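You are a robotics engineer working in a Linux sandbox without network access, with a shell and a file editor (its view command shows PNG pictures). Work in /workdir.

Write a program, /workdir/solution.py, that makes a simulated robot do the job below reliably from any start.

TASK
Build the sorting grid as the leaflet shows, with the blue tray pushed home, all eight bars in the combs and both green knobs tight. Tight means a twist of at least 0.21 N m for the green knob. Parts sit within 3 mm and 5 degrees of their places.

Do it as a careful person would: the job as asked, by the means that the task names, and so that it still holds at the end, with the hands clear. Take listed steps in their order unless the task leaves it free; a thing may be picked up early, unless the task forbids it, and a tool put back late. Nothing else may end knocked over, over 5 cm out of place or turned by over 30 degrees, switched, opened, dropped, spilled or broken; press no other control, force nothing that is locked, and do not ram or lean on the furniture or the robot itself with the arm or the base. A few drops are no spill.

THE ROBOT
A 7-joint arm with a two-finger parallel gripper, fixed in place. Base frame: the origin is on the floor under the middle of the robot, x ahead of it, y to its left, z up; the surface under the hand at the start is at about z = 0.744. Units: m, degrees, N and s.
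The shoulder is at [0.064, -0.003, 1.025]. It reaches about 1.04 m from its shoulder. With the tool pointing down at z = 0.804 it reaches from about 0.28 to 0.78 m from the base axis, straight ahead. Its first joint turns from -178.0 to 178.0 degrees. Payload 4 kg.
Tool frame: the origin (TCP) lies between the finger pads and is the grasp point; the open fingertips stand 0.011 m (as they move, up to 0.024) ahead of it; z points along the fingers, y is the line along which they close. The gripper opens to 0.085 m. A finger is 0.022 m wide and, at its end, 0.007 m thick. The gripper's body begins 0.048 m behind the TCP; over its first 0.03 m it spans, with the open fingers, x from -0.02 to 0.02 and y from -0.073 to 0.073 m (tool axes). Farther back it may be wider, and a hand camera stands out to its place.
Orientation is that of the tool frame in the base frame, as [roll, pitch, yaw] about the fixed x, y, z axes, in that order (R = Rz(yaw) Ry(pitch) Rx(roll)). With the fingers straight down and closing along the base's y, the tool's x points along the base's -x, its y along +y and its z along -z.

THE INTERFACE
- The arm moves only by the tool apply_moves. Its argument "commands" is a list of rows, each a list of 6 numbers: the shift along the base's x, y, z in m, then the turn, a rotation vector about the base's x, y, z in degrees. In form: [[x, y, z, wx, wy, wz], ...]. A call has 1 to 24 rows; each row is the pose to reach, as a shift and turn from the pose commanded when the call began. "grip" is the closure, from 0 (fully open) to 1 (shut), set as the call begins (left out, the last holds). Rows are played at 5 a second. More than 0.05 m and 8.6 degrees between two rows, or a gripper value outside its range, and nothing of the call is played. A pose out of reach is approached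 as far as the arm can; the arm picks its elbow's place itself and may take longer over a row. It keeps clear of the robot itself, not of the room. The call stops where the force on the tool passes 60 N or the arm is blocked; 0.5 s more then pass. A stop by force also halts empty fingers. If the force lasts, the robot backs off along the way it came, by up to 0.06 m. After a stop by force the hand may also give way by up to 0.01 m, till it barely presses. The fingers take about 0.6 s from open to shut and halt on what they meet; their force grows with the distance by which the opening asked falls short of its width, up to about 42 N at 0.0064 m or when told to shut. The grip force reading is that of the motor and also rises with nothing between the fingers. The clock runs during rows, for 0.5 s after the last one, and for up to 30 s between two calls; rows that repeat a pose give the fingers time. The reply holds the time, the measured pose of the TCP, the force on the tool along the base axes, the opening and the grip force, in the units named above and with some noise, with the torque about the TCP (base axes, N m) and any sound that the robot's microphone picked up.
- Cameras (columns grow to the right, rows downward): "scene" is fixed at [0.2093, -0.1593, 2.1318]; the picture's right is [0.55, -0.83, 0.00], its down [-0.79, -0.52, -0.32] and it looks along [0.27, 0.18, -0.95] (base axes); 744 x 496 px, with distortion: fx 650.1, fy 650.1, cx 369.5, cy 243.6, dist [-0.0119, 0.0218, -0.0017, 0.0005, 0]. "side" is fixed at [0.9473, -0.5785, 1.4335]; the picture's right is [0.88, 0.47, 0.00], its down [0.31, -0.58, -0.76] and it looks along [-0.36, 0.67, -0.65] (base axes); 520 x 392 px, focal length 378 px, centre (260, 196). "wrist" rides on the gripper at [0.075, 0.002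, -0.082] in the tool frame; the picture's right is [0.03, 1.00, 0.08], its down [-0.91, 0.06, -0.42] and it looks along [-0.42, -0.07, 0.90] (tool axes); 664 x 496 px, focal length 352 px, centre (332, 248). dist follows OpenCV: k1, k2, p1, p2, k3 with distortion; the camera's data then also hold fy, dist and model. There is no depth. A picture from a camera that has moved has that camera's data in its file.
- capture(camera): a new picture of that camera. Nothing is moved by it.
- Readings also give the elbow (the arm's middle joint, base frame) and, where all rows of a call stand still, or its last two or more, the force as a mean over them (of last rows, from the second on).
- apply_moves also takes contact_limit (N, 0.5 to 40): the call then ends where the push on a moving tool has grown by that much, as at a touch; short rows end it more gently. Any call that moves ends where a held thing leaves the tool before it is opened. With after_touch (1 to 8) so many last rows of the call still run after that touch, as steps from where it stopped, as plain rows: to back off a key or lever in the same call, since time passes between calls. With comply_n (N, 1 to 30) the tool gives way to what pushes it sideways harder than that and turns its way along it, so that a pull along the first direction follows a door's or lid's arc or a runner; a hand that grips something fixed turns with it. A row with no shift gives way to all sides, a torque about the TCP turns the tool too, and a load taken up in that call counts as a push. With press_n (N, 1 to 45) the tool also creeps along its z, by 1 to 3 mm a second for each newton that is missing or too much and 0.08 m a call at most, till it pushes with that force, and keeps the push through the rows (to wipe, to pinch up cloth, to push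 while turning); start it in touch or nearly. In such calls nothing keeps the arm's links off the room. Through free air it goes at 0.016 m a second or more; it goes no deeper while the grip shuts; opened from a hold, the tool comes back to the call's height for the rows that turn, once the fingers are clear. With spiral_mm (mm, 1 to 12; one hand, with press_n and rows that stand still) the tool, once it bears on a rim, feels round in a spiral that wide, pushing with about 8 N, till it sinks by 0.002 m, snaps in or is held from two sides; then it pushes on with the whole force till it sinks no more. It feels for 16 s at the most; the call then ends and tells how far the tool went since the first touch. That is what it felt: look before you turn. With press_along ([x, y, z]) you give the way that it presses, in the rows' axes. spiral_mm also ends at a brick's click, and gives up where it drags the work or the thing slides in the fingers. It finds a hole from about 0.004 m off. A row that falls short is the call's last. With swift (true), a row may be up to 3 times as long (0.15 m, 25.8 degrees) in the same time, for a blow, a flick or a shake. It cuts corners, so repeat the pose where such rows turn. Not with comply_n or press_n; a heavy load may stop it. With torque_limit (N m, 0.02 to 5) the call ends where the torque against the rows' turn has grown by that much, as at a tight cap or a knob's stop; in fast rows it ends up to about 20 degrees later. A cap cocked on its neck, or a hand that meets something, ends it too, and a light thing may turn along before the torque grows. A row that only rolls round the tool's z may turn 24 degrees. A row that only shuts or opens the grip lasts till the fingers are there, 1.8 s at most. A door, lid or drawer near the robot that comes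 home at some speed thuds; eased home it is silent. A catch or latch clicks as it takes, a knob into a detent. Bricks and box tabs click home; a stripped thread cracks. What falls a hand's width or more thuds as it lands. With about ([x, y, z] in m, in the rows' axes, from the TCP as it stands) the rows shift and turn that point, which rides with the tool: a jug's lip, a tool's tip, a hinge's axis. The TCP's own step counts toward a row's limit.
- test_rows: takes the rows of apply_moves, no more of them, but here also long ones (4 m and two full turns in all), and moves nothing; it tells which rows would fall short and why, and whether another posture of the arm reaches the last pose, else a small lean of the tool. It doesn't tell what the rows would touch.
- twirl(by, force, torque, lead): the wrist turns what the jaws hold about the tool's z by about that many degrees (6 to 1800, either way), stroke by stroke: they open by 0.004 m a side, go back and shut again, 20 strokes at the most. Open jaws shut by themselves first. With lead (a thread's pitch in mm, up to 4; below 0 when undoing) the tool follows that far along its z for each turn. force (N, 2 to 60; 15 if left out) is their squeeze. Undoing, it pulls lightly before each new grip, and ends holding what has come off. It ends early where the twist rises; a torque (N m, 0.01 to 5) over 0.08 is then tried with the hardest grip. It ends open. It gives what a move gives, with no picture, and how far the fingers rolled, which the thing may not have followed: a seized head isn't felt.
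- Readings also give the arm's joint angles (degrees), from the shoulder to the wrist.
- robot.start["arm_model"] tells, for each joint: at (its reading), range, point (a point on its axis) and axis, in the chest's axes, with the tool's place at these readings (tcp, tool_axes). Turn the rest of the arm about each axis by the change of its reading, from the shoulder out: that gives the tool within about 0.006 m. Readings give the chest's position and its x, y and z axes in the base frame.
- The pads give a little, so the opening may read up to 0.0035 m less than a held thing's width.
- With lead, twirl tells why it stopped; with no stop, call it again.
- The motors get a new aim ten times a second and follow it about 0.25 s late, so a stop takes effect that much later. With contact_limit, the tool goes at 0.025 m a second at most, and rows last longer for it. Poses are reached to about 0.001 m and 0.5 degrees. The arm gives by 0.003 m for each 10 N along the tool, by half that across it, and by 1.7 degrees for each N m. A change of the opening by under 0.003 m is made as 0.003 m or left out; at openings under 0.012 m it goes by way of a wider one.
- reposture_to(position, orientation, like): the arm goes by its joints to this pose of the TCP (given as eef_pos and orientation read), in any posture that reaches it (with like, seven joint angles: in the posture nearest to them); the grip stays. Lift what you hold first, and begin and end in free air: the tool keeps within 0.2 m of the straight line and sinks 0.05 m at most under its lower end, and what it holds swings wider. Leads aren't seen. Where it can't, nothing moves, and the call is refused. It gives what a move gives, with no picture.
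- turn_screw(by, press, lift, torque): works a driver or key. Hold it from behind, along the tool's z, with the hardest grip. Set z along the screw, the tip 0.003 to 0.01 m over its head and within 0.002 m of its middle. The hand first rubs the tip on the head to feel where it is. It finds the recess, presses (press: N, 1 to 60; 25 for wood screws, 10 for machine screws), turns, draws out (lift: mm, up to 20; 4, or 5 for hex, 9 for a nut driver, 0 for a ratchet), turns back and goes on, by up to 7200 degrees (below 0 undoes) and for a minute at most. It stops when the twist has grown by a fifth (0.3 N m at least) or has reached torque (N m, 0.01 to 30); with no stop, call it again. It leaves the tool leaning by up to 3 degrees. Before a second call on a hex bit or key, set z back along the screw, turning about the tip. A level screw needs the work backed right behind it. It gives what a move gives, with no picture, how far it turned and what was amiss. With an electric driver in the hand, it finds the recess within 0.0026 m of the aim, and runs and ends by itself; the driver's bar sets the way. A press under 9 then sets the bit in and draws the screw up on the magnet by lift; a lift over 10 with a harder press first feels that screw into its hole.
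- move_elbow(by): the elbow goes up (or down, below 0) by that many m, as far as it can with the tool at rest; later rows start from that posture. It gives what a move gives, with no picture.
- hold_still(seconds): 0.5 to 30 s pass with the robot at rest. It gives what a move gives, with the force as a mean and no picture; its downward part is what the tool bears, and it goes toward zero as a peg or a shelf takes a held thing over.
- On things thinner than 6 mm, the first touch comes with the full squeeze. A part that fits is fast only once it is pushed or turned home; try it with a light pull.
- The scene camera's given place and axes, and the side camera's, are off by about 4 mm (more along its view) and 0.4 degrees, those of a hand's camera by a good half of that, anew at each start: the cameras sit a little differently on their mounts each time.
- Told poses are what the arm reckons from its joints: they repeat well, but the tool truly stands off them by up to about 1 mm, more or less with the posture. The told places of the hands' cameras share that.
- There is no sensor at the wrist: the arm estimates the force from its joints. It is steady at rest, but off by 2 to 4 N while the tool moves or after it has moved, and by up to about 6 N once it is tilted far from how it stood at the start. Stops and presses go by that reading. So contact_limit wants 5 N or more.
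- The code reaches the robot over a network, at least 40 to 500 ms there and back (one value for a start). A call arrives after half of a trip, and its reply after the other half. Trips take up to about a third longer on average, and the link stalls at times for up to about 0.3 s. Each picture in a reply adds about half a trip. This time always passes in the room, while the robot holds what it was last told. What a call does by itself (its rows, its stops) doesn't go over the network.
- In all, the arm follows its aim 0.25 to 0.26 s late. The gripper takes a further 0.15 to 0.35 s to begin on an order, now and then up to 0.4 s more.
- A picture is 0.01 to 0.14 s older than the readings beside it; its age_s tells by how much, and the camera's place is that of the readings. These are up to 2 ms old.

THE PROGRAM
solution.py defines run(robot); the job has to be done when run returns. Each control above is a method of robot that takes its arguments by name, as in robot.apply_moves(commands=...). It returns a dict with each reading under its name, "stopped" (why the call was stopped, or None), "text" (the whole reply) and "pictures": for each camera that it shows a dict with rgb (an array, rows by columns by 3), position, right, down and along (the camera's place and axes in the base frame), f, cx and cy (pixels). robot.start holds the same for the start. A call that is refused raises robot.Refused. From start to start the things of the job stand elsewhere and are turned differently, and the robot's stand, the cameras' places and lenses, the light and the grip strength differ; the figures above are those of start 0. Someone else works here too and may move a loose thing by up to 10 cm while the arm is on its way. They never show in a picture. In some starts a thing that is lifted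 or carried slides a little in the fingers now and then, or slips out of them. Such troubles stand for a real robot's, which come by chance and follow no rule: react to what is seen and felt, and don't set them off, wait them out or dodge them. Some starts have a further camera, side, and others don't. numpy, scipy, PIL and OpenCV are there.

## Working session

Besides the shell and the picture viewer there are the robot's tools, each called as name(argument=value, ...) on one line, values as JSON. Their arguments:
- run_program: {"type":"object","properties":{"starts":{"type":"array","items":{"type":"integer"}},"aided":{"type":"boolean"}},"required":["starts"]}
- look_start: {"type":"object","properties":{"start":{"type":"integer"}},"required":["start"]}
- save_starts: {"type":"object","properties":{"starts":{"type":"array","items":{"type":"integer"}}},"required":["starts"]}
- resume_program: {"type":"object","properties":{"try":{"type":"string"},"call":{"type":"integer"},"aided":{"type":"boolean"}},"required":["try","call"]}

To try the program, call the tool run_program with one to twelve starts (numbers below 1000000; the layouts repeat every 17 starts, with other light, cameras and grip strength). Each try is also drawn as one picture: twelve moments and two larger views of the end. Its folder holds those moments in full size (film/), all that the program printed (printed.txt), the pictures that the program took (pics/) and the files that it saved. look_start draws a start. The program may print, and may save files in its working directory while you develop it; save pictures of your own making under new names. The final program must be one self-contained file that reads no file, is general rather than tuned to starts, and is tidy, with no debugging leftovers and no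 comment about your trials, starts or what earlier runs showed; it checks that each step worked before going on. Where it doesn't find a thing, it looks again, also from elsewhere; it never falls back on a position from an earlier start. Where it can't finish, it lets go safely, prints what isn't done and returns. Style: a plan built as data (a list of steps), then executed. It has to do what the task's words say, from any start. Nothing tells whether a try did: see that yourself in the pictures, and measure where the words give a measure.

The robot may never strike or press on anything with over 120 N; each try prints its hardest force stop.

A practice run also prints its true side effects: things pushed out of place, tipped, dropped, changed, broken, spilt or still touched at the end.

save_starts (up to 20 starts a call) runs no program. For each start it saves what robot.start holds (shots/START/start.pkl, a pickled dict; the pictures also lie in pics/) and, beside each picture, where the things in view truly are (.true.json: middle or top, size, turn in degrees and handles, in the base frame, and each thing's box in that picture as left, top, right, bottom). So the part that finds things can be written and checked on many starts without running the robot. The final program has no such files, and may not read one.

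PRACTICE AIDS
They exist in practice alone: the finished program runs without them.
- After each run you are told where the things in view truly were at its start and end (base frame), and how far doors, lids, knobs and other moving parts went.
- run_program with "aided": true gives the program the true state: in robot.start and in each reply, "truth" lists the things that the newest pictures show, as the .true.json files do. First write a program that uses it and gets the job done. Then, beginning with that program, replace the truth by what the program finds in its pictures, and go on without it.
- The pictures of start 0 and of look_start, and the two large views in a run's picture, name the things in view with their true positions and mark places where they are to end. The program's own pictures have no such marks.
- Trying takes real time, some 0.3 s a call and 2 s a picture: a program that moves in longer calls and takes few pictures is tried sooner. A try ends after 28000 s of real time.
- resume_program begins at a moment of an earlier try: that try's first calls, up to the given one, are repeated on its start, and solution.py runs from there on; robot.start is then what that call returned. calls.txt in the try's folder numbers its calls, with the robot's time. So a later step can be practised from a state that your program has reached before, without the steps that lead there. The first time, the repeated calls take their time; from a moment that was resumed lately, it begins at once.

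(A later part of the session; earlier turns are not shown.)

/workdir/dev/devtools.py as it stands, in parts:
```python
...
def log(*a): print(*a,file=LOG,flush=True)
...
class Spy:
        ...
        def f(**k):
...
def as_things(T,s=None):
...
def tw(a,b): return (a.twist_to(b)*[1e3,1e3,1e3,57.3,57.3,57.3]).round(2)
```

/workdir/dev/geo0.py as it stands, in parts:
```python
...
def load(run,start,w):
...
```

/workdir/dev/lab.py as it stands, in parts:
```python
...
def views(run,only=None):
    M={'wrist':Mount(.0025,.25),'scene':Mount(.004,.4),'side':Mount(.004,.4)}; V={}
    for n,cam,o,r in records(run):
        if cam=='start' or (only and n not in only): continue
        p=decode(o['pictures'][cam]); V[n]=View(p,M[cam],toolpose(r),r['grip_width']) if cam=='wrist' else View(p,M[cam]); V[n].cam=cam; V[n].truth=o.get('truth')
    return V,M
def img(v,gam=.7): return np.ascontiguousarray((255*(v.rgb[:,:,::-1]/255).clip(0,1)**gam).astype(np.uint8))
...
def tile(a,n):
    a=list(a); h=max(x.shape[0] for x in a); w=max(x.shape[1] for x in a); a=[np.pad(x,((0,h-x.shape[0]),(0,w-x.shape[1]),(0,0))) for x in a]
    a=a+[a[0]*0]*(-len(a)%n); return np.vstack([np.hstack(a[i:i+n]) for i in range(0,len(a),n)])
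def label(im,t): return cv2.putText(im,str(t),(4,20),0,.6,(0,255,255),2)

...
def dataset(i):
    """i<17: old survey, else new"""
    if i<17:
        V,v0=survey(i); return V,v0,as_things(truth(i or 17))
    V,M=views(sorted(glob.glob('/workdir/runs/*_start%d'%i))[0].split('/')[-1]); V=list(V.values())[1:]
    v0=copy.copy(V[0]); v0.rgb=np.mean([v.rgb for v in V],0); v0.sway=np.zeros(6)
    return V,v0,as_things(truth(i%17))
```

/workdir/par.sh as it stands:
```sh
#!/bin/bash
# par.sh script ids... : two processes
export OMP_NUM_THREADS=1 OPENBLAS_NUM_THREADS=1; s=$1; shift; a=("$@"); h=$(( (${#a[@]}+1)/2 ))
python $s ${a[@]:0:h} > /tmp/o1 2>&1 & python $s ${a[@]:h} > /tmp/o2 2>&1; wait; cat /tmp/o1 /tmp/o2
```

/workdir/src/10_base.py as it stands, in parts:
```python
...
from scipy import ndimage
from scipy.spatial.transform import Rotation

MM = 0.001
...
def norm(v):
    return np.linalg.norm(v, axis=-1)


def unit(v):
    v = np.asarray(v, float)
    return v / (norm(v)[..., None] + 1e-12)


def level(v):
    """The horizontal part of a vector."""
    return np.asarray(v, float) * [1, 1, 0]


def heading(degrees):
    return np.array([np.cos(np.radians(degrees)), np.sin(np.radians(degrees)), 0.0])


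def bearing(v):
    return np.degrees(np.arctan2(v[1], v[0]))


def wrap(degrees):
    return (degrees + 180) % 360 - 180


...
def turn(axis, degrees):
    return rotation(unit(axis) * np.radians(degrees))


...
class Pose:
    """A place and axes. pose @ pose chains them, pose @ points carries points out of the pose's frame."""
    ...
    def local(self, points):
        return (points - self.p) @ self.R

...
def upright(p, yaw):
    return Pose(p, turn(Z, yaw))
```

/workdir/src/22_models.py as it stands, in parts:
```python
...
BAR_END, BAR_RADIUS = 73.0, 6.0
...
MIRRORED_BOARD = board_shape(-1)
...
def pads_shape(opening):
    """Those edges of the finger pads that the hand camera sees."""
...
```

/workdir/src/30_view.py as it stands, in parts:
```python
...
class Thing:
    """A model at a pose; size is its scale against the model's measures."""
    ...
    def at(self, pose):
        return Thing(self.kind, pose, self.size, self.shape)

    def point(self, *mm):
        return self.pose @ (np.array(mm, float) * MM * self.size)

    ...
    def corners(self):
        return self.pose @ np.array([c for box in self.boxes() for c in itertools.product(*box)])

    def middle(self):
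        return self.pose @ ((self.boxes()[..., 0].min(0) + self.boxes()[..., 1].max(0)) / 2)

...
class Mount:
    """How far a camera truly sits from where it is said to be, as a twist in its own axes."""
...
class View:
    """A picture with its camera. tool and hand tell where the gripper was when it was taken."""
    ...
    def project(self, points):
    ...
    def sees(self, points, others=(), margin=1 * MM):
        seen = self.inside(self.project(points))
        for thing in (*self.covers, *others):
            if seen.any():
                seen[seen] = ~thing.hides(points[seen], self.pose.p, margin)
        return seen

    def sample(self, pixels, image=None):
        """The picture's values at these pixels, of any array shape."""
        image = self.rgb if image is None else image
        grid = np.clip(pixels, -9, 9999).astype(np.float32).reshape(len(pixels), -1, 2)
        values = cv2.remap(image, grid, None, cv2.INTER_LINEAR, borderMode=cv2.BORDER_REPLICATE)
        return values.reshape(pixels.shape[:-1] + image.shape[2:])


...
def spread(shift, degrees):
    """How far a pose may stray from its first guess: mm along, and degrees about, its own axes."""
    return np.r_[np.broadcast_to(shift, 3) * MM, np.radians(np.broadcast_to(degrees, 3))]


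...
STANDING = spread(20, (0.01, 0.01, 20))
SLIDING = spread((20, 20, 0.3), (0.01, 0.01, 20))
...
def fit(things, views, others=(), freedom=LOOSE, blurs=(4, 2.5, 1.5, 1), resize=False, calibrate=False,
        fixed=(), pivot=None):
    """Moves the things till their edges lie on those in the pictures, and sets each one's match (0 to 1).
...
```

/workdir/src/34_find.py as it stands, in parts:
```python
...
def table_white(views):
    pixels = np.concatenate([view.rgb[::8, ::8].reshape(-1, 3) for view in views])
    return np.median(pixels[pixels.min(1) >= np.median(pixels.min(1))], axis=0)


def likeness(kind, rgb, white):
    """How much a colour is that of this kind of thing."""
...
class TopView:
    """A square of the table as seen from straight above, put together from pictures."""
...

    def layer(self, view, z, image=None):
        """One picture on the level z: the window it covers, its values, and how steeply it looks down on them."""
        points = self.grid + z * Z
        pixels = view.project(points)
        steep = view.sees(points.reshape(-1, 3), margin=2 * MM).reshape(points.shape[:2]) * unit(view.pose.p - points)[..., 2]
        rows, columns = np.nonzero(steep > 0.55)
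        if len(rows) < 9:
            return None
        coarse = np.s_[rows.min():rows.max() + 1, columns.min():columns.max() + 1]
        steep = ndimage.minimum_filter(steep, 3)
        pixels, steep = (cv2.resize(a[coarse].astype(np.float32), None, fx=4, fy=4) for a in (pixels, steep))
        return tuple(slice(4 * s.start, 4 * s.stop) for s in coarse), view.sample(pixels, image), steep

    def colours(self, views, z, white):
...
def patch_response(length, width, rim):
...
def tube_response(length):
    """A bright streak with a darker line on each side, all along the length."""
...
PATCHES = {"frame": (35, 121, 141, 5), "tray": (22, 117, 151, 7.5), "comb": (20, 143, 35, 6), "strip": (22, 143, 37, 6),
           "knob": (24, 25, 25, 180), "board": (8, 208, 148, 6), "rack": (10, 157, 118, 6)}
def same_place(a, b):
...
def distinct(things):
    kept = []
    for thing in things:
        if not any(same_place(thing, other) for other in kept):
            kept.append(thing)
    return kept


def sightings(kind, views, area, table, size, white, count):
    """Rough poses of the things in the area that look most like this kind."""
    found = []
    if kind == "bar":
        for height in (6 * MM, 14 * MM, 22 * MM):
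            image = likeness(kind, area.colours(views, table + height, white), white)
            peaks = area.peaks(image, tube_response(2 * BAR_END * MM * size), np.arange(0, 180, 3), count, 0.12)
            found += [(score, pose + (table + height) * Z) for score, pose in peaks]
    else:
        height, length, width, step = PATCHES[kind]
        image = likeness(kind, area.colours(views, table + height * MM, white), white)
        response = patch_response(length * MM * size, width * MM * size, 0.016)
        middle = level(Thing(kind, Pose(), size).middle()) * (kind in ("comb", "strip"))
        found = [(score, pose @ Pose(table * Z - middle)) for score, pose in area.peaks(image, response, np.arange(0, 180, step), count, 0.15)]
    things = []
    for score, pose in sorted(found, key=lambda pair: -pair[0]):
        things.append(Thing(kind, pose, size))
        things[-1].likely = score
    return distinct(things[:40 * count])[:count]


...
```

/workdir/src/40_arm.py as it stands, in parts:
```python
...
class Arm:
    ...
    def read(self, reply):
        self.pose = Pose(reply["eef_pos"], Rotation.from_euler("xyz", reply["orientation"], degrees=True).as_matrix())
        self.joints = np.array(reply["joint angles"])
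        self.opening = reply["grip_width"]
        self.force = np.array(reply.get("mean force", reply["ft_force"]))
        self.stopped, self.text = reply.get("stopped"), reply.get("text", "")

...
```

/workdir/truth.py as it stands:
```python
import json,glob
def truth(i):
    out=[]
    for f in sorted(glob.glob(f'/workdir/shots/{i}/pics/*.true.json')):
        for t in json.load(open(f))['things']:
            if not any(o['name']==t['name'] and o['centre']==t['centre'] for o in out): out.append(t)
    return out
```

```bash
cd /workdir && cat > /tmp/a.py <<'E'
exec(open('/workdir/dev/lab.py').read())
for i in range(20):
    s0=pickle.load(open(f'/workdir/shots/{i}/start.pkl','rb')); sc=View(s0['pictures']['scene'],Mount(1,1)); c=sc.told
    aim=c.p+c.z*(.74-c.p[2])/c.z[2]; sh=np.array([.06,0,0]); T=as_things(truth(i)); f=T[0]
    az=bearing(f.pose.p-sh); rel=[wrap(bearing(t.pose.p-sh)-az) for t in T]
    w=table_white([sc]); S=sightings('frame',[sc],TopView(aim,.6),.74,1,w,3)
    print(i,'aim-frame %.0f'%wrap(bearing(aim-sh)-az),'az %.0f r %.2f'%(az,norm(level(f.pose.p-sh))),'parts %.0f %.0f'%(min(rel),max(rel)),'start az %.0f'%wrap(bearing(np.array(s0['eef_pos'])-sh)-az),np.round(s0['eef_pos'],2),'open %.0f'%wrap(bearing(f.pose.y)-az),[(round(float(s.likely),2),round(norm(s.pose.p-f.pose.p),2)) for s in S][:2],'tray',(f.pose.local(T[1].pose.p)[:2]*1e3).round())
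E
python /tmp/a.py | sed 's/np.float64//g'
```

```text
0 aim-frame -7 az 18 r 0.59 parts -38 41 start az 36 [0.31 0.34 1.07] open 20 [(2.02, (0.01)), (1.15, (0.36))] tray [   1. -162.]
1 aim-frame -2 az 36 r 0.59 parts -42 43 start az -24 [0.43 0.08 1.06] open 14 [(2.68, (0.01)), (1.35, (0.47))] tray [  -2. -197.]
2 aim-frame -12 az -15 r 0.45 parts -60 53 start az -26 [ 0.43 -0.33  1.07] open 19 [(2.51, (0.01)), (1.51, (0.47))] tray [ -13. -184.]
3 aim-frame -12 az 32 r 0.60 parts -44 38 start az 3 [0.46 0.28 1.06] open 14 [(2.02, (0.01)), (1.16, (0.32))] tray [  22. -212.]
4 aim-frame -6 az 26 r 0.61 parts -39 38 start az -53 [ 0.5  -0.22  1.04] open -157 [(2.5, (0.01)), (1.54, (0.56))] tray [ 13. 204.]
5 aim-frame -19 az -12 r 0.47 parts -54 54 start az -23 [ 0.4  -0.23  1.11] open 6 [(2.3, (0.01)), (1.38, (0.57))] tray [  24. -182.]
6 aim-frame -16 az -31 r 0.50 parts -39 35 start az -49 [ 0.13 -0.44  1.05] open -58 [(2.28, (0.01)), (1.34, (0.43))] tray [193.   7.]
7 aim-frame -2 az 38 r 0.67 parts -41 44 start az 41 [0.13 0.35 1.1 ] open 1 [(1.98, (0.0)), (1.4, (0.54))] tray [ -15. -226.]
8 aim-frame -17 az 68 r 0.54 parts -46 43 start az -4 [0.25 0.39 1.06] open -173 [(1.91, (0.01)), (1.65, (0.46))] tray [-39. 181.]
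9 aim-frame -6 az 31 r 0.62 parts -32 35 start az -28 [0.46 0.02 1.03] open 30 [(2.21, (0.01)), (1.78, (0.77))] tray [ -14. -183.]
10 aim-frame -10 az 17 r 0.58 parts -41 31 start az -25 [ 0.46 -0.06  1.1 ] open 23 [(2.65, (0.01)), (1.18, (0.52))] tray [  30. -163.]
11 aim-frame -2 az 73 r 0.60 parts -39 47 start az -52 [0.44 0.15 1.06] open 17 [(2.11, (0.01)), (1.1, (0.14))] tray [ -35. -208.]
12 aim-frame -5 az 24 r 0.63 parts -38 39 start az 31 [0.31 0.36 1.02] open 110 [(2.47, (0.01)), (1.29, (0.54))] tray [-192.   46.]
13 aim-frame -7 az -15 r 0.53 parts -44 42 start az 31 [0.53 0.14 1.01] open 118 [(2.5, (0.01)), (1.21, (0.16))] tray [-207.  107.]
14 aim-frame 1 az -10 r 0.46 parts -50 58 start az -35 [ 0.35 -0.29  1.04] open 15 [(2.62, (0.0)), (1.82, (0.52))] tray [  -3. -174.]
15 aim-frame -4 az 38 r 0.64 parts -41 37 start az -45 [ 0.54 -0.06  1.03] open -165 [(2.43, (0.01)), (1.18, (0.51))] tray [ 60. 211.]
16 aim-frame -9 az -24 r 0.50 parts -37 51 start az -13 [ 0.46 -0.3   1.08] open -162 [(1.76, (0.01)), (1.54, (0.55))] tray [ -4. 179.]
17 aim-frame -9 az 18 r 0.59 parts -38 41 start az -4 [0.45 0.1  1.11] open 20 [(2.02, (0.01)), (1.64, (0.48))] tray [   1. -162.]
18 aim-frame -4 az 36 r 0.59 parts -42 43 start az 13 [0.31 0.29 1.05] open 14 [(2.45, (0.02)), (1.48, (0.46))] tray [  -2. -197.]
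19 aim-frame -18 az -15 r 0.45 parts -60 53 start az 27 [0.42 0.08 1.1 ] open 19 [(2.21, (0.01)), (1.18, (0.43))] tray [ -13. -184.]
```

```bash
cd /workdir && cat > /tmp/a.py <<'E'
exec(open('/workdir/dev/lab.py').read())
ims=[]
T=as_things(truth(3))
for run in ('010_start3','011_start3'):
    V,M=views(run)
    for t in T:
        if t.kind!='knob': continue
        vs=sorted([v for v in V.values() if v.cam=='wrist' and v.sees(t.middle()[None])[0]],key=lambda v:norm(v.pose.p-t.pose.p))[:3]
        for v in vs:
            c=v.project(t.middle()); r=int(352*.03/norm(v.pose.p-t.pose.p))
            ims.append(cv2.resize(cv2.getRectSubPix(img(v),(2*r,2*r),tuple(map(float,c))),(230,230),interpolation=cv2.INTER_CUBIC))
S=pickle.load(open('runs/004_start0/shots.pkl','rb')) if glob.glob('runs/004_start0/shots.pkl') else []
print([(n,c) for n,c,o in S])
row=tile(ims[:6],6)
k=[o['pictures'][c]['rgb'][:,:,::-1] for n,c,o in S if 'knob' in str(n)][:2]
cv2.imwrite('v/a.png',tile([row]+([np.hstack(k)] if k else []),1)[:, :] if not k else np.vstack([row[:,:1328],np.pad(np.hstack(k),((0,0),(0,1328-664*len(k)),(0,0)))]))
E
python /tmp/a.py; ls runs/004_start0
```

```text
[('frame', 'wrist'), ('frame', 'wrist'), ('frame', 'wrist'), ('frame', 'wrist'), ('frame', 'wrist'), ('frame', 'wrist'), ('frame', 'wrist'), ('frame', 'wrist'), ('frame', 'wrist'), ('frame', 'wrist'), ('frame', 'wrist'), ('frame', 'wrist'), ('frame', 'wrist'), ('tray', 'wrist'), ('tray', 'wrist'), ('tray', 'wrist'), ('tray', 'wrist'), ('comb', 'wrist'), ('comb', 'wrist'), ('comb', 'wrist'), ('comb', 'wrist'), ('knob', 'wrist'), ('knob', 'wrist'), ('knob', 'wrist'), ('knob', 'wrist'), ('h', 'side'), ('h', 'side'), ('h', 'side'), ('w', 'wrist'), ('w', 'wrist'), ('w', 'wrist'), ('w', 'wrist'), ('w', 'wrist'), ('w', 'wrist'),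 ('g', 'wrist'), ('g', 'wrist'), ('g', 'wrist'), ('g', 'wrist')]
calls.txt
film
film.png
pics
printed.txt
shots.pkl
solution.py
```

View /workdir/v/a.png

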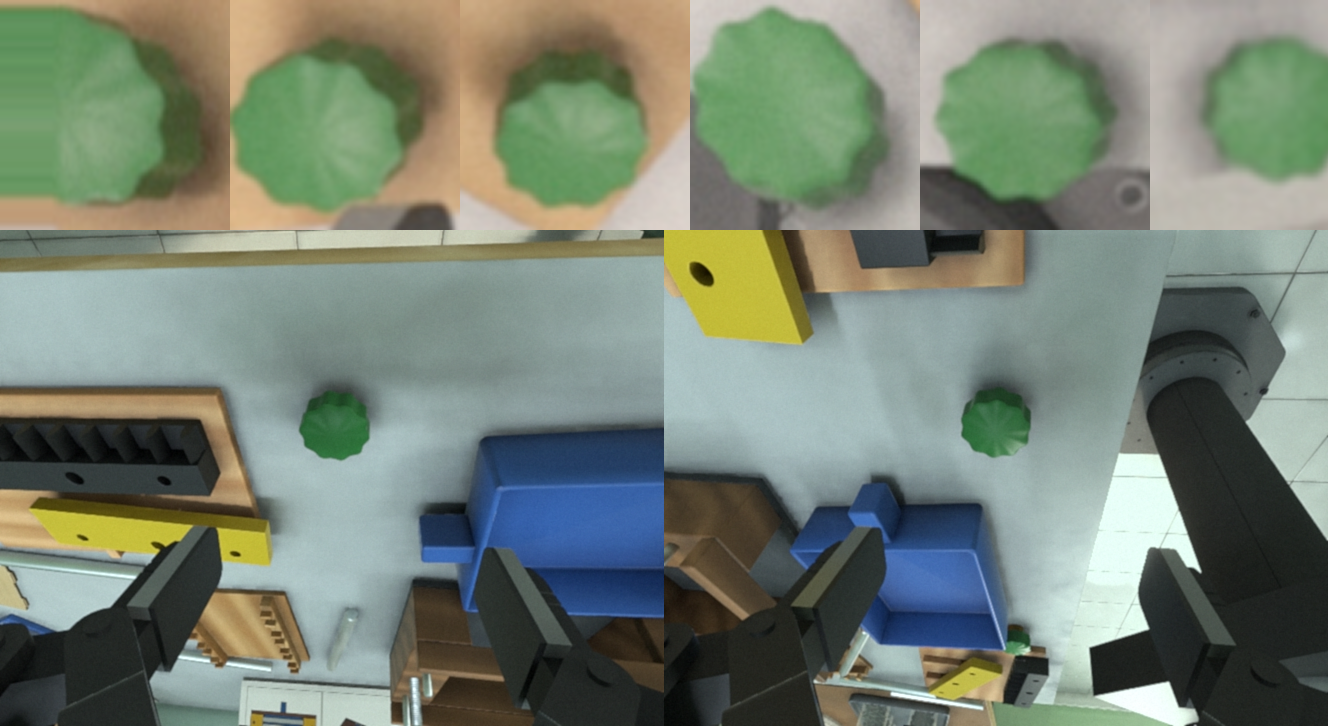

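```bash
cd /workdir && python - <<'E'
s=open('src/34_find.py').read()
a=s.index('def sightings'); 
s=s[:a]+'''def sightings(kind, views, area, table, size, white, count, others=()):
    """Rough poses of the things in the area that look most like this kind."""
    found = []
    if kind == "bar":
        for height in (6 * MM, 14 * MM, 22 * MM):
            image = likeness(kind, area.colours(views, table + height, white), white)
            peaks = area.peaks(image, tube_response(2 * BAR_END * MM * size), np.arange(0, 180, 3), count, 0.35)
            found += [(score, pose + (table + height) * Z) for score, pose in peaks]
    else:
        height, length, width, step = PATCHES[kind]
        image = likeness(kind, area.colours(views, table + height * MM, white), white)
        for other in others if kind in ("rack", "board") else ():
            area.paint(image, other, 0.0 if other.kind in ("frame", "tray", "rack") else 0.7)
        response = patch_response(length * MM * size, width * MM * size, 0.016)
        middle = level(Thing(kind, Pose(), size).middle()) * (kind in ("comb", "strip"))
        peaks = area.peaks(image, response, np.arange(0, 180, step), count, 0.25)
        found = [(score, pose @ Pose(table * Z - middle)) for score, pose in peaks]
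    things = []
    for score, pose in sorted(found, key=lambda pair: -pair[0])[:40 * count]:
        things.append(Thing(kind, pose, size))
        things[-1].likely = score
    return distinct(things)[:count]


def best_views(thing, views, count):
    """The pictures that show the thing nearest and least hidden."""
    points = thing.corners()[::3]
    worth = [view.sees(points).mean() ** 2 / norm(view.pose.p - thing.pose.p) for view in views]
    return [views[i] for i in np.argsort(worth)[::-1][:count] if worth[i] > 0]


def freedom_of(thing):
    """How far a fit may move a thing that lies on the bench."""
    return {"bar": spread((15, 8, 8), (0.01, 7, 5)), "knob": spread(10, 0.01), "frame": STANDING,
            "rack": SLIDING, "board": SLIDING}.get(thing.kind, spread(15, 8))


def ways_to_lie(rough, views, table):
    """The poses that a thing may have, of which only the look from above is known."""
    if rough.kind == "bar":
        ray = max((unit(view.pose.p - rough.pose.p) for view in views), key=lambda way: way[2])
        return [(rough.pose + ray * (table + height * MM - rough.pose.p[2]) / ray[2]) @ Pose(R=turn(Y, pitch))
                for height, pitch in ((6, 0), (14, 0), (22, 0), (14, 6), (14, -6))]
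    yaws = {"frame": (0, 90, 180, 270), "knob": (0,), "rack": (0,)}.get(rough.kind, (0, 180))
    lifts = {"comb": (0, 8), "strip": (5, 16), "knob": (0, 8)}.get(rough.kind, (0,))
    middle = level(rough.pose.local(rough.middle())) * (rough.kind in ("comb", "strip"))
    return [rough.pose @ upright(middle + lift * MM * Z, yaw) @ Pose(-middle) for yaw in yaws for lift in lifts]


def sharpen(rough, views, others, table):
    """Fits each way in which a roughly known thing may lie, and returns the best."""
    shapes = (rough.shape, MIRRORED_BOARD) if rough.kind == "board" else (rough.shape,)
    tried = [Thing(rough.kind, pose, rough.size, shape) for pose in ways_to_lie(rough, views, table) for shape in shapes]
    for thing in tried:
        fit([thing], views, others, freedom_of(thing), (3, 2, 1) if rough.kind in ("bar", "knob") else (6, 3, 1.5, 1))
    best = max(tried, key=lambda thing: thing.match)
    best.likely = rough.likely
    return best


def sheen(bar, views, others, white):
    """How much brighter a bar's middle is than its flanks, and how far its colour is from grey."""
    streaks, tints = [], []
    for view in views:
        points = np.array([bar.point(x, 0, 0) for x in np.linspace(-66, 66, 23)])
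        points = points[view.sees(points, others, 0.0), None]
        if len(points):
            across = unit(np.cross(bar.pose.x, points - view.pose.p)) * BAR_RADIUS * MM * bar.size
            rgb = view.sample(view.project(points + across * np.linspace(-0.85, 0.85, 9)[:, None]))
            logs = np.log((rgb + 4) / (white + 4))
            streaks += list(logs[:, 2:7].mean(2).max(1) - logs[:, ::8].mean((1, 2)))
            tints += list(np.ptp(logs[:, 1:8].mean(1), axis=1))
    return (np.percentile(streaks, 25), np.percentile(tints, 75)) if streaks else (0, 1)


def colour_at(kind, points, views, others, white):
    """The mean likeness of the colour seen at these points."""
    seen = [(view, points[view.sees(points, others, 0.0)]) for view in views]
    found = [likeness(kind, view.sample(view.project(shown)), white) for view, shown in seen if len(shown)]
    return np.concatenate(found).mean() if found else 0.0


def features(thing, views, others, white):
    others = [other for other in others if other is not thing]
    copy = thing.at(thing.pose)
    traces = fit([copy], views, others, spread(0.01, 0.01), (1,))
    if not traces:
        return [0] * 5
    if thing.kind == "bar":
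        edges, best = (np.concatenate([getattr(trace, name) for trace in traces]) for name in ("edges", "best"))
        ends = [(edges[:, 6] == 0) & (side * edges[:, 0] > 0) for side in (-1, 1)]
        return [copy.match, best[edges[:, 6] > 0].sum() / ((edges[:, 6] > 0).sum() + 1), min(best[end].sum() / (end.sum() + 2) for end in ends), *sheen(thing, views, others, white)]
    boxes = thing.shape.boxes / MM
    low, high = boxes[..., 0].min(0), boxes[..., 1].max(0)
    centre, half = (low + high) / 2, (high - low) / 2
    grid = np.array([(x, y, 0) for x in np.linspace(-0.9, 0.9, 9) for y in (-0.6, 0, 0.6)])
    if thing.kind == "knob":
        grid = np.array([0.7 * heading(a) + 0.5 * Z for a in range(0, 360, 30)])
    inside = colour_at(thing.kind, np.array([thing.point(*p) for p in centre + grid * half]), views, others, white)
    rim = np.array([heading(a) / np.abs(heading(a)).max() for a in range(0, 360, 20)])
    outside = colour_at(thing.kind, np.array([thing.point(*p) for p in centre + rim * (half + 10) + 0.4 * half * Z]), views, others, white)
    return [copy.match, inside, outside, 0, 0]


def landmarks(views):
    """Points in space that several pictures agree on."""
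    finder, matcher = cv2.SIFT_create(900, contrastThreshold=0.02), cv2.BFMatcher(crossCheck=True)
    marks, found = [], [np.zeros((0, 3))]
    for view in views:
        keys, looks = finder.detectAndCompute(view.rgb.min(2).astype(np.uint8), None)
        if keys:
            flat = (np.array([key.pt for key in keys]) - view.centre) / view.focal
            marks.append((view.pose.p, unit(np.column_stack([flat, np.ones(len(flat))]) @ view.pose.R.T), looks))
    for (eye, rays, looks), (other_eye, other_rays, other_looks) in itertools.combinations(marks, 2):
        base = other_eye - eye
        if 0.08 < norm(base) < 0.45:
            pairs = np.array([(m.queryIdx, m.trainIdx) for m in matcher.match(looks, other_looks) if m.distance < 250], int)
            a, b = rays[pairs.reshape(-1, 2)[:, 0]], other_rays[pairs.reshape(-1, 2)[:, 1]]
            normal = np.cross(a, b)
            depth = (np.cross(base, b) * normal).sum(1) / (norm(normal) ** 2 + 1e-12)
            found.append((eye + a * depth[:, None])[(np.abs(unit(normal) @ base) < 2 * MM) & (depth > 0.1) & (norm(normal) > 0.15)])
    points = np.vstack(found)
    return points[cKDTree(points).query_ball_point(points, 0.02, return_length=True) >= 3]
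'''
open('src/34_find.py','w').write(s)
s=open('src/10_base.py').read()
s=s.replace("from scipy.spatial.transform","from scipy.spatial import cKDTree\nfrom scipy.spatial.transform")
open('src/10_base.py','w').write(s)
E
cat > dev/t_det3.py <<'E'
exec(open('/workdir/dev/lab.py').read())
for i in map(int,sys.argv[1:]):
    V,v0,T=dataset(i); s=T[0].size; zt=T[0].pose.p[2]; U=[t.at(t.pose) for t in T]
    big=[t for t in U if t.kind in('frame','tray','comb','strip')]
    fit(big,V,big,calibrate=True,resize=True,fixed=[(Thing('pads',v0.tool,shape=pads_shape(v0.opening)),v0)],blurs=(8,5,3,2,1))
    w=table_white(V); area=TopView(T[0].pose.p-.06*unit(level(T[0].pose.p)),.6); out=[]; t0=time.time(); O=[]; rows={}
    for kind in ('frame','tray','strip','comb','knob','bar','rack','board'):
        S=[sharpen(c,best_views(c,V,5),O,zt) for c in sightings(kind,V,area,zt,s,w,20 if kind=='bar' else 2 if kind in('frame','tray') else 4,O) if best_views(c,V,5)]; tt=[t for t in T if t.kind==kind]
        def near(c,t): return norm((c.middle()-t.middle()))<.006 and (kind=='knob' or (c.pose.x@t.pose.x if kind!='bar' else abs(c.pose.x@t.pose.x))>.96)
        rows[kind]=[[i,any(near(c,t) for t in tt),any(same_place(c,t) for t in tt),*features(c,best_views(c,V,5),O,w),c.likely,c.pose.p[2]-zt,min([norm(c.middle()-t.middle()) for t in tt],default=0)] for c in S]
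        O+=[c for c in S if any(near(c,t) for t in tt)] if tt else sorted(S,key=lambda c:-c.match-c.likely)[:2]
        if tt: out.append('%s %d'%(kind[:2],1e3*max(min(norm((c.middle()-t.middle())) for c in S) for t in tt)))
    t1=time.time(); P=landmarks(V); 
    im=(255*(area.colours(V,zt+.01,w)[:,:,::-1]/255)**.8).clip(0,255).astype(np.uint8).copy()
    for t in O:
        for b in t.boxes()[:3 if t.kind in('rack','board') else 1]:
            cv2.polylines(im,[area.cells(t.pose@np.array([[b[0,a],b[1,c],0] for a,c in((0,0),(0,1),(1,1),(1,0))])).round().astype(np.int32)],True,(0,0,255))
    for p in P[P[:,2]>zt+.04]: cv2.circle(im,tuple(area.cells(p).round().astype(int).tolist()),2,tuple(cv2.applyColorMap(np.uint8([[min(255,(p[2]-zt)*850)]]),2)[0,0].tolist()),-1)
    cv2.imwrite(f'/tmp/det{i}.png',label(im[::-1].copy(),i))
    pickle.dump(rows,open(f'/tmp/det{i}.pk','wb'))
    print(i,' '.join(out),'%.0fs %.0fs'%(t1-t0,time.time()-t1),flush=True)
E
python - <<'E'
s=open('/workdir/src/34_find.py').read()
s=s.replace('''    def layer(self, view''','''    def cells(self, points):
        return (points - self.centre)[..., :2] / self.cell + (self.count - 1) / 2

    def paint(self, image, thing, value):
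        cv2.fillConvexPoly(image, cv2.convexHull(self.cells(thing.corners()).round().astype(np.int32)), value)

    def layer(self, view''')
open('/workdir/src/34_find.py','w').write(s)
E
./par.sh dev/t_det3.py 34 35 36 37 38 39 40 41 42 9 10 11 12 13 14 15 16 0
```

```text
34 fr 0 tr 0 st 0 co 0 kn 1 ba 8 9s 1s
35 fr 1 tr 0 st 1 co 0 kn 1 ba 3 12s 4s
36 fr 0 tr 0 st 1 co 0 kn 1 ba 6 11s 4s
37 fr 0 tr 0 st 1 co 8 kn 480 ba 11 8s 2s
38 fr 0 tr 0 st 0 co 0 kn 2 ba 5 12s 4s
39 fr 0 tr 0 st 0 co 0 kn 3 ba 8 11s 4s
40 fr 0 tr 0 st 0 co 0 kn 2 ba 11 12s 4s
41 fr 0 tr 0 st 1 co 1 kn 2 ba 3 11s 3s
Traceback (most recent call last):
  File "/workdir/dev/t_det3.py", line 12, in <module>
    if tt: out.append('%s %d'%(kind[:2],1e3*max(min(norm((c.middle()-t.middle())) for c in S) for t in tt)))
                                            ~~~^^^^^^^^^^^^^^^^^^^^^^^^^^^^^^^^^^^^^^^^^^^^^^^^^^^^^^^^^^^
  File "/workdir/dev/t_det3.py", line 12, in <genexpr>
    if tt: out.append('%s %d'%(kind[:2],1e3*max(min(norm((c.middle()-t.middle())) for c in S) for t in tt)))
                                                ~~~^^^^^^^^^^^^^^^^^^^^^^^^^^^^^^^^^^^^^^^^^^
ValueError: min() iterable argument is empty
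9 fr 1 tr 1 st 1 co 1 kn 2 ba 5 10s 3s
10 fr 0 tr 0 st 0 co 257 kn 0 ba 7 9s 2s
11 fr 0 tr 1 st 1 co 1 kn 1 ba 9 10s 2s
12 fr 0 tr 0 st 0 co 0 kn 1 ba 5 9s 2s
13 fr 1 tr 1 st 1 co 318 kn 2 ba 7 9s 2s
14 fr 1 tr 1 st 1 co 270 kn 1 ba 6 9s 2s
15 fr 0 tr 0 st 0 co 0 kn 2 ba 3 10s 2s
16 fr 1 tr 1 st 1 co 298 kn 2 ba 4 10s 3s
0 fr 1 tr 0 st 1 co 300 kn 2 ba 9 10s 2s
```

```bash
cd /workdir && cat > /tmp/a.py <<'E'
exec(open('/workdir/dev/lab.py').read())
R=[pickle.load(open(f,'rb')) for f in glob.glob('/tmp/det*.pk')]
for k in R[0]:
    A=np.array([r for x in R for r in x[k]],float)
    if k in('rack','board'): print(k); print(np.array([[r[3] for r in x[k]][:4]+[0]*(4-len(x[k]))+[r[8] for r in x[k]][:4]+[0]*(4-len(x[k])) for x in R]).T); continue
    cols=[3,4,5,6,7,8,9] if k=='bar' else [3,4,5,8,9]
    for name,m in (('near',A[:,1]>0),('same',(A[:,2]>0)&(A[:,1]==0)),('false',A[:,2]==0)):
        if m.any(): print(k,name,m.sum(),' '.join(str(x) for x in np.percentile(A[m][:,cols],[0,10,90,100],axis=0).T).replace('0.','.'))
cv2.imwrite('v/a.png',tile([cv2.resize(cv2.imread(f'/tmp/det{i}.png'),(500,500),interpolation=cv2.INTER_AREA) for i in (35,36,38,39,40,41)],3))
E
python /tmp/a.py
```

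```text
frame near 17 [.78 .8  .85 .85] [-.25 -.22 -.11 -.09] [-.09  .    .43  .55] [2.35 2.41 2.6  2.66] [-. -.  .  .]
frame false 17 [.13 .15 .23 .24] [-.85 -.42  .1   .16] [-1.64 -1.55 -.6  -.39] [1.06 1.08 1.53 1.61] [-.02 -.02  .    .01]
tray near 17 [.64 .66 .79 .81] [.96 .99 1.   1.  ] [.   .   .15 .18] [.63 .67 .85 .87] [-. -.  .  .]
tray false 15 [.15 .19 .3  .31] [.22 .26 .46 .47] [.   .   .11 .32] [.25 .27 .37 .43] [-.   -.    .02  .02]
strip near 34 [.79 .86 .92 .93] [.55 .86 1.   1.  ] [.   .   .   .06] [.56 .7  .94 .95] [.01 .01 .02 .02]
strip false 26 [.16 .18 .32 .4 ] [.11 .16 .39 .51] [.   .   .13 .17] [.25 .27 .36 .42] [-.01 -.01  .03  .04]
comb near 28 [.81 .84 .89 .9 ] [.88 .93 1.   1.  ] [.   .   .07 .23] [.57 .76 .91 .93] [.   .01 .01 .01]
comb same 1 [.87 .87 .87 .87] [1. 1. 1. 1.] [. . . .] [.71 .71 .71 .71] [-. -. -. -.]
comb false 39 [.08 .1  .24 .36] [.   .64 1.   1.  ] [.26 .42 .97 1.  ] [.43 .48 .57 .64] [-.01 -.    .03  .04]
knob near 33 [.45 .57 .74 .79] [.97 .99 1.   1.  ] [. . . .] [.81 .85 .92 .93] [-.   -.    .01  .01]
knob false 8 [.15 .19 .29 .32] [.12 .15 .42 .44] [.   .   .18 .22] [.26 .27 .59 .63] [-.02 -.01  .01  .01]
bar near 116 [.45 .53 .72 .75] [.48 .56 .81 .87] [.06 .31 .64 .72] [-.22  .16  .66  .75] [.02 .03 .08 .18] [.61 .72 .85 .88] [.   .   .02 .02]
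bar same 23 [.33 .44 .66 .75] [.53 .57 .71 .87] [.06 .17 .56 .6 ] [-.14 -.08  .43  .56] [.02 .03 .13 .18] [.49 .7  .85 .85] [-.   -.    .02  .02]
bar false 201 [.13 .25 .6  .75] [.   .23 .74 .93] [.   .03 .51 .78] [-.86 -.06  .2   .38] [.01 .05 .66 1.57] [.37 .43 .69 .83] [-.01  .    .02  .04]
rack
[[0.7  0.56 0.58 0.64 0.57 0.56 0.54 0.65 0.71 0.65 0.6  0.51 0.54 0.56 0.62 0.63 0.67]
 [0.68 0.51 0.54 0.56 0.65 0.59 0.57 0.62 0.59 0.6  0.61 0.57 0.49 0.58 0.59 0.54 0.7 ]
 [0.46 0.55 0.4  0.28 0.08 0.55 0.12 0.32 0.58 0.27 0.15 0.21 0.43 0.3  0.24 0.43 0.15]
 [0.48 0.31 0.19 0.46 0.19 0.2  0.56 0.13 0.49 0.51 0.35 0.19 0.39 0.35 0.34 0.31 0.22]
 [0.87 0.85 0.87 0.85 0.79 0.8  0.81 0.92 0.83 0.93 0.79 0.8  0.8  0.83 0.86 0.78 0.81]
 [0.77 0.78 0.82 0.78 0.78 0.74 0.77 0.88 0.77 0.86 0.75 0.79 0.8  0.78 0.82 0.67 0.77]
 [0.68 0.6  0.62 0.64 0.62 0.57 0.65 0.61 0.67 0.62 0.62 0.68 0.63 0.71 0.6  0.64 0.58]
 [0.61 0.58 0.61 0.63 0.6  0.55 0.64 0.61 0.63 0.62 0.59 0.67 0.54 0.65 0.57 0.63 0.56]]
board
[[0.61 0.54 0.53 0.6  0.43 0.55 0.69 0.42 0.55 0.47 0.32 0.29 0.61 0.55 0.31 0.45 0.44]
 [0.55 0.28 0.51 0.61 0.59 0.34 0.73 0.55 0.52 0.48 0.29 0.44 0.1  0.18 0.3  0.53 0.22]
 [0.18 0.15 0.16 0.15 0.12 0.17 0.22 0.15 0.2  0.15 0.18 0.39 0.68 0.12 0.17 0.24 0.18]
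 [0.21 0.47 0.31 0.32 0.26 0.1  0.14 0.23 0.19 0.34 0.17 0.29 0.28 0.69 0.28 0.17 0.25]
 [0.69 0.75 0.67 0.77 0.71 0.65 0.78 0.73 0.64 0.69 0.74 0.82 0.78 0.74 0.7  0.8  0.7 ]
 [0.61 0.69 0.63 0.7  0.67 0.64 0.77 0.69 0.63 0.64 0.65 0.74 0.58 0.63 0.65 0.7  0.59]
 [0.55 0.65 0.58 0.58 0.63 0.55 0.58 0.59 0.57 0.64 0.65 0.7  0.54 0.57 0.56 0.6  0.55]
 [0.55 0.61 0.58 0.48 0.61 0.54 0.57 0.52 0.56 0.56 0.57 0.6  0.48 0.57 0.54 0.52 0.54]]
```

View /workdir/v/a.png

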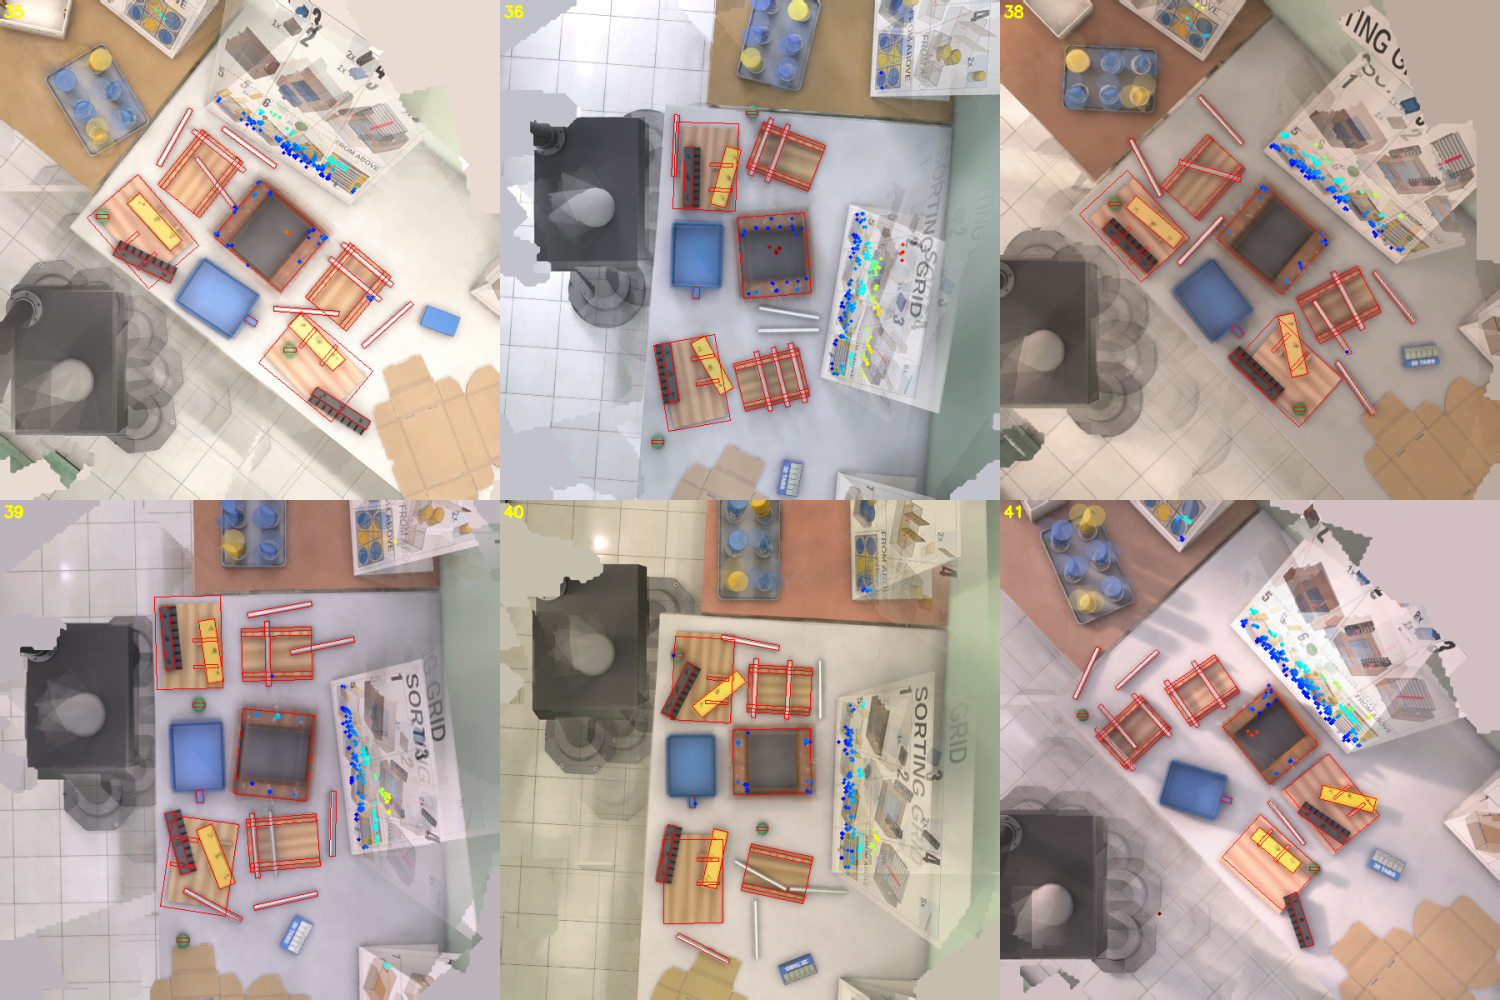

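```bash
cd /workdir && cat > /tmp/b.py <<'E'
exec(open('/workdir/dev/lab.py').read())
for i in map(int,sys.argv[1:]):
    V,v0,T=dataset(i); s=T[0].size; zt=T[0].pose.p[2]; U=[t.at(t.pose) for t in T]
    big=[t for t in U if t.kind in('frame','tray','comb','strip')]
    fit(big,V,big,calibrate=True,resize=True,fixed=[(Thing('pads',v0.tool,shape=pads_shape(v0.opening)),v0)],blurs=(8,5,3,2,1))
    w=table_white(V); area=TopView(T[0].pose.p-.06*unit(level(T[0].pose.p)),.6); O=list(U)
    O+=[sharpen(c,best_views(c,V,5),O,zt) for c in sightings('rack',V,area,zt,s,w,2,O)]
    ims=[]
    for c in sightings('board',V,area,zt,s,w,3,O):
        W=best_views(c,V,5); b=sharpen(c,W,O,zt); tried=[]
        for dx,dy,yaw in itertools.product((-.015,.015),(-.012,.012),(-5,5)):
            t=b.at(b.pose@upright([dx,dy,0],yaw)); fit([t],W[:2],O,SLIDING,(10,6,3,1.5)); tried.append(t)
        t=max(tried,key=lambda t:t.match); t=sharpen(Thing('board',t.pose,s),W,O,zt); u=t.at(t.pose); fit([u],W,O,SLIDING,(4,2,1.5,1),resize=True)
        print(i,'%.2f %.2f %.2f size %.3f'%(b.match,t.match,u.match,u.size/s),tw(c.pose,t.pose)[[0,1,5]].round(),end=' | ')
        if t.match>.3:
            A=TopView(t.pose.p,.14,.001); im=A.colours(W,zt+.008,w)[:,:,::-1].clip(0,255).astype(np.uint8).copy()
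            for bb in t.boxes(): cv2.polylines(im,[A.cells(t.pose@np.array([[bb[0,a],bb[1,c],0] for a,c in((0,0),(0,1),(1,1),(1,0))])).round().astype(np.int32)],True,(255,0,0))
            cv2.imwrite(f'/tmp/bo{i}_{len(ims)}.png',im); ims.append(0)
    print()
E
rm -f /tmp/bo*.png; ./par.sh /tmp/b.py 35 36 38 39 40 41; cat > /tmp/a.py <<'E'
exec(open('/workdir/dev/lab.py').read())
cv2.imwrite('v/a.png',tile([cv2.imread(f) for f in sorted(glob.glob('/tmp/bo*.png'))[:10]],5))
R=[pickle.load(open(f,'rb')) for f in glob.glob('/tmp/det*.pk')]
A=np.array([r for x in R for r in x['bar']],float); A=A[(A[:,1]>0)|(A[:,-1]>.02)]; y=A[:,1]
F=np.c_[A[:,[4,5,6,7,8]],np.ones(len(A))]
from scipy.optimize import minimize
w=minimize(lambda w:np.logaddexp(0,-(2*y-1)*(F@w)).sum()+.02*(w[:-1]**2).sum(),np.zeros(6)).x; print(w); sc=F@w
print(np.sort(sc[y>0])[:8],np.sort(sc[y==0])[-8:]); print(A[y==0][np.argsort(sc[y==0])[-4:]])
E
python /tmp/a.py
```

```text
35 0.36 0.38 0.66 size 0.927 [ 0.  2. -1.] | 35 0.21 0.37 0.55 size 0.926 [-10.  -8.  -4.] | 35 0.17 0.18 0.18 size 0.990 [12.  1.  2.] | 
36 0.33 0.34 0.54 size 0.943 [-7.  0. -2.] | 36 0.28 0.46 0.57 size 0.947 [   2.   17. -178.] | 36 0.18 0.20 0.18 size 1.048 [  40.    1. -179.] | 
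38 0.31 0.31 0.33 size 0.974 [27. 17.  2.] | 38 0.30 0.26 0.33 size 0.930 [-21.  -0.   3.] | 38 0.17 0.15 0.17 size 0.984 [ 5. -6. -4.] | 
39 0.29 0.29 0.35 size 1.022 [   6.   -1. -177.] | 39 0.44 0.40 0.38 size 1.007 [   9.   14. -179.] | 39 0.46 0.46 0.60 size 0.925 [ -4.   5. 178.] | 
40 0.61 0.61 0.60 size 0.992 [-1. -1.  0.] | 40 0.56 0.56 0.69 size 1.059 [-3. -1.  3.] | 40 0.18 0.22 0.25 size 1.034 [-10. -16. 161.] | 
41 0.55 0.55 0.66 size 1.015 [ 2. -7.  3.] | 41 0.52 0.47 0.54 size 1.015 [-3.  0. -1.] | 41 0.19 0.20 0.22 size 1.015 [ 1. -8.  1.] | 
[ -1.92   5.85   4.19 -11.15  14.29 -10.26]
[-1.63 -1.02 -0.71 -0.4  -0.28 -0.09  0.05  1.07] [-0.26 -0.2  -0.19  0.16  0.35  0.86  1.05  1.06]
[[40.    0.    0.    0.6   0.84  0.22  0.04  0.09  0.83  0.01  0.31]
 [37.    0.    0.    0.42  0.48  0.27  0.26  0.08  0.72  0.02  0.28]
 [36.    0.    0.    0.69  0.9   0.39 -0.    0.07  0.81  0.01  0.32]
 [15.    0.    0.    0.61  0.76  0.25  0.21  0.06  0.78  0.01  0.21]]
```

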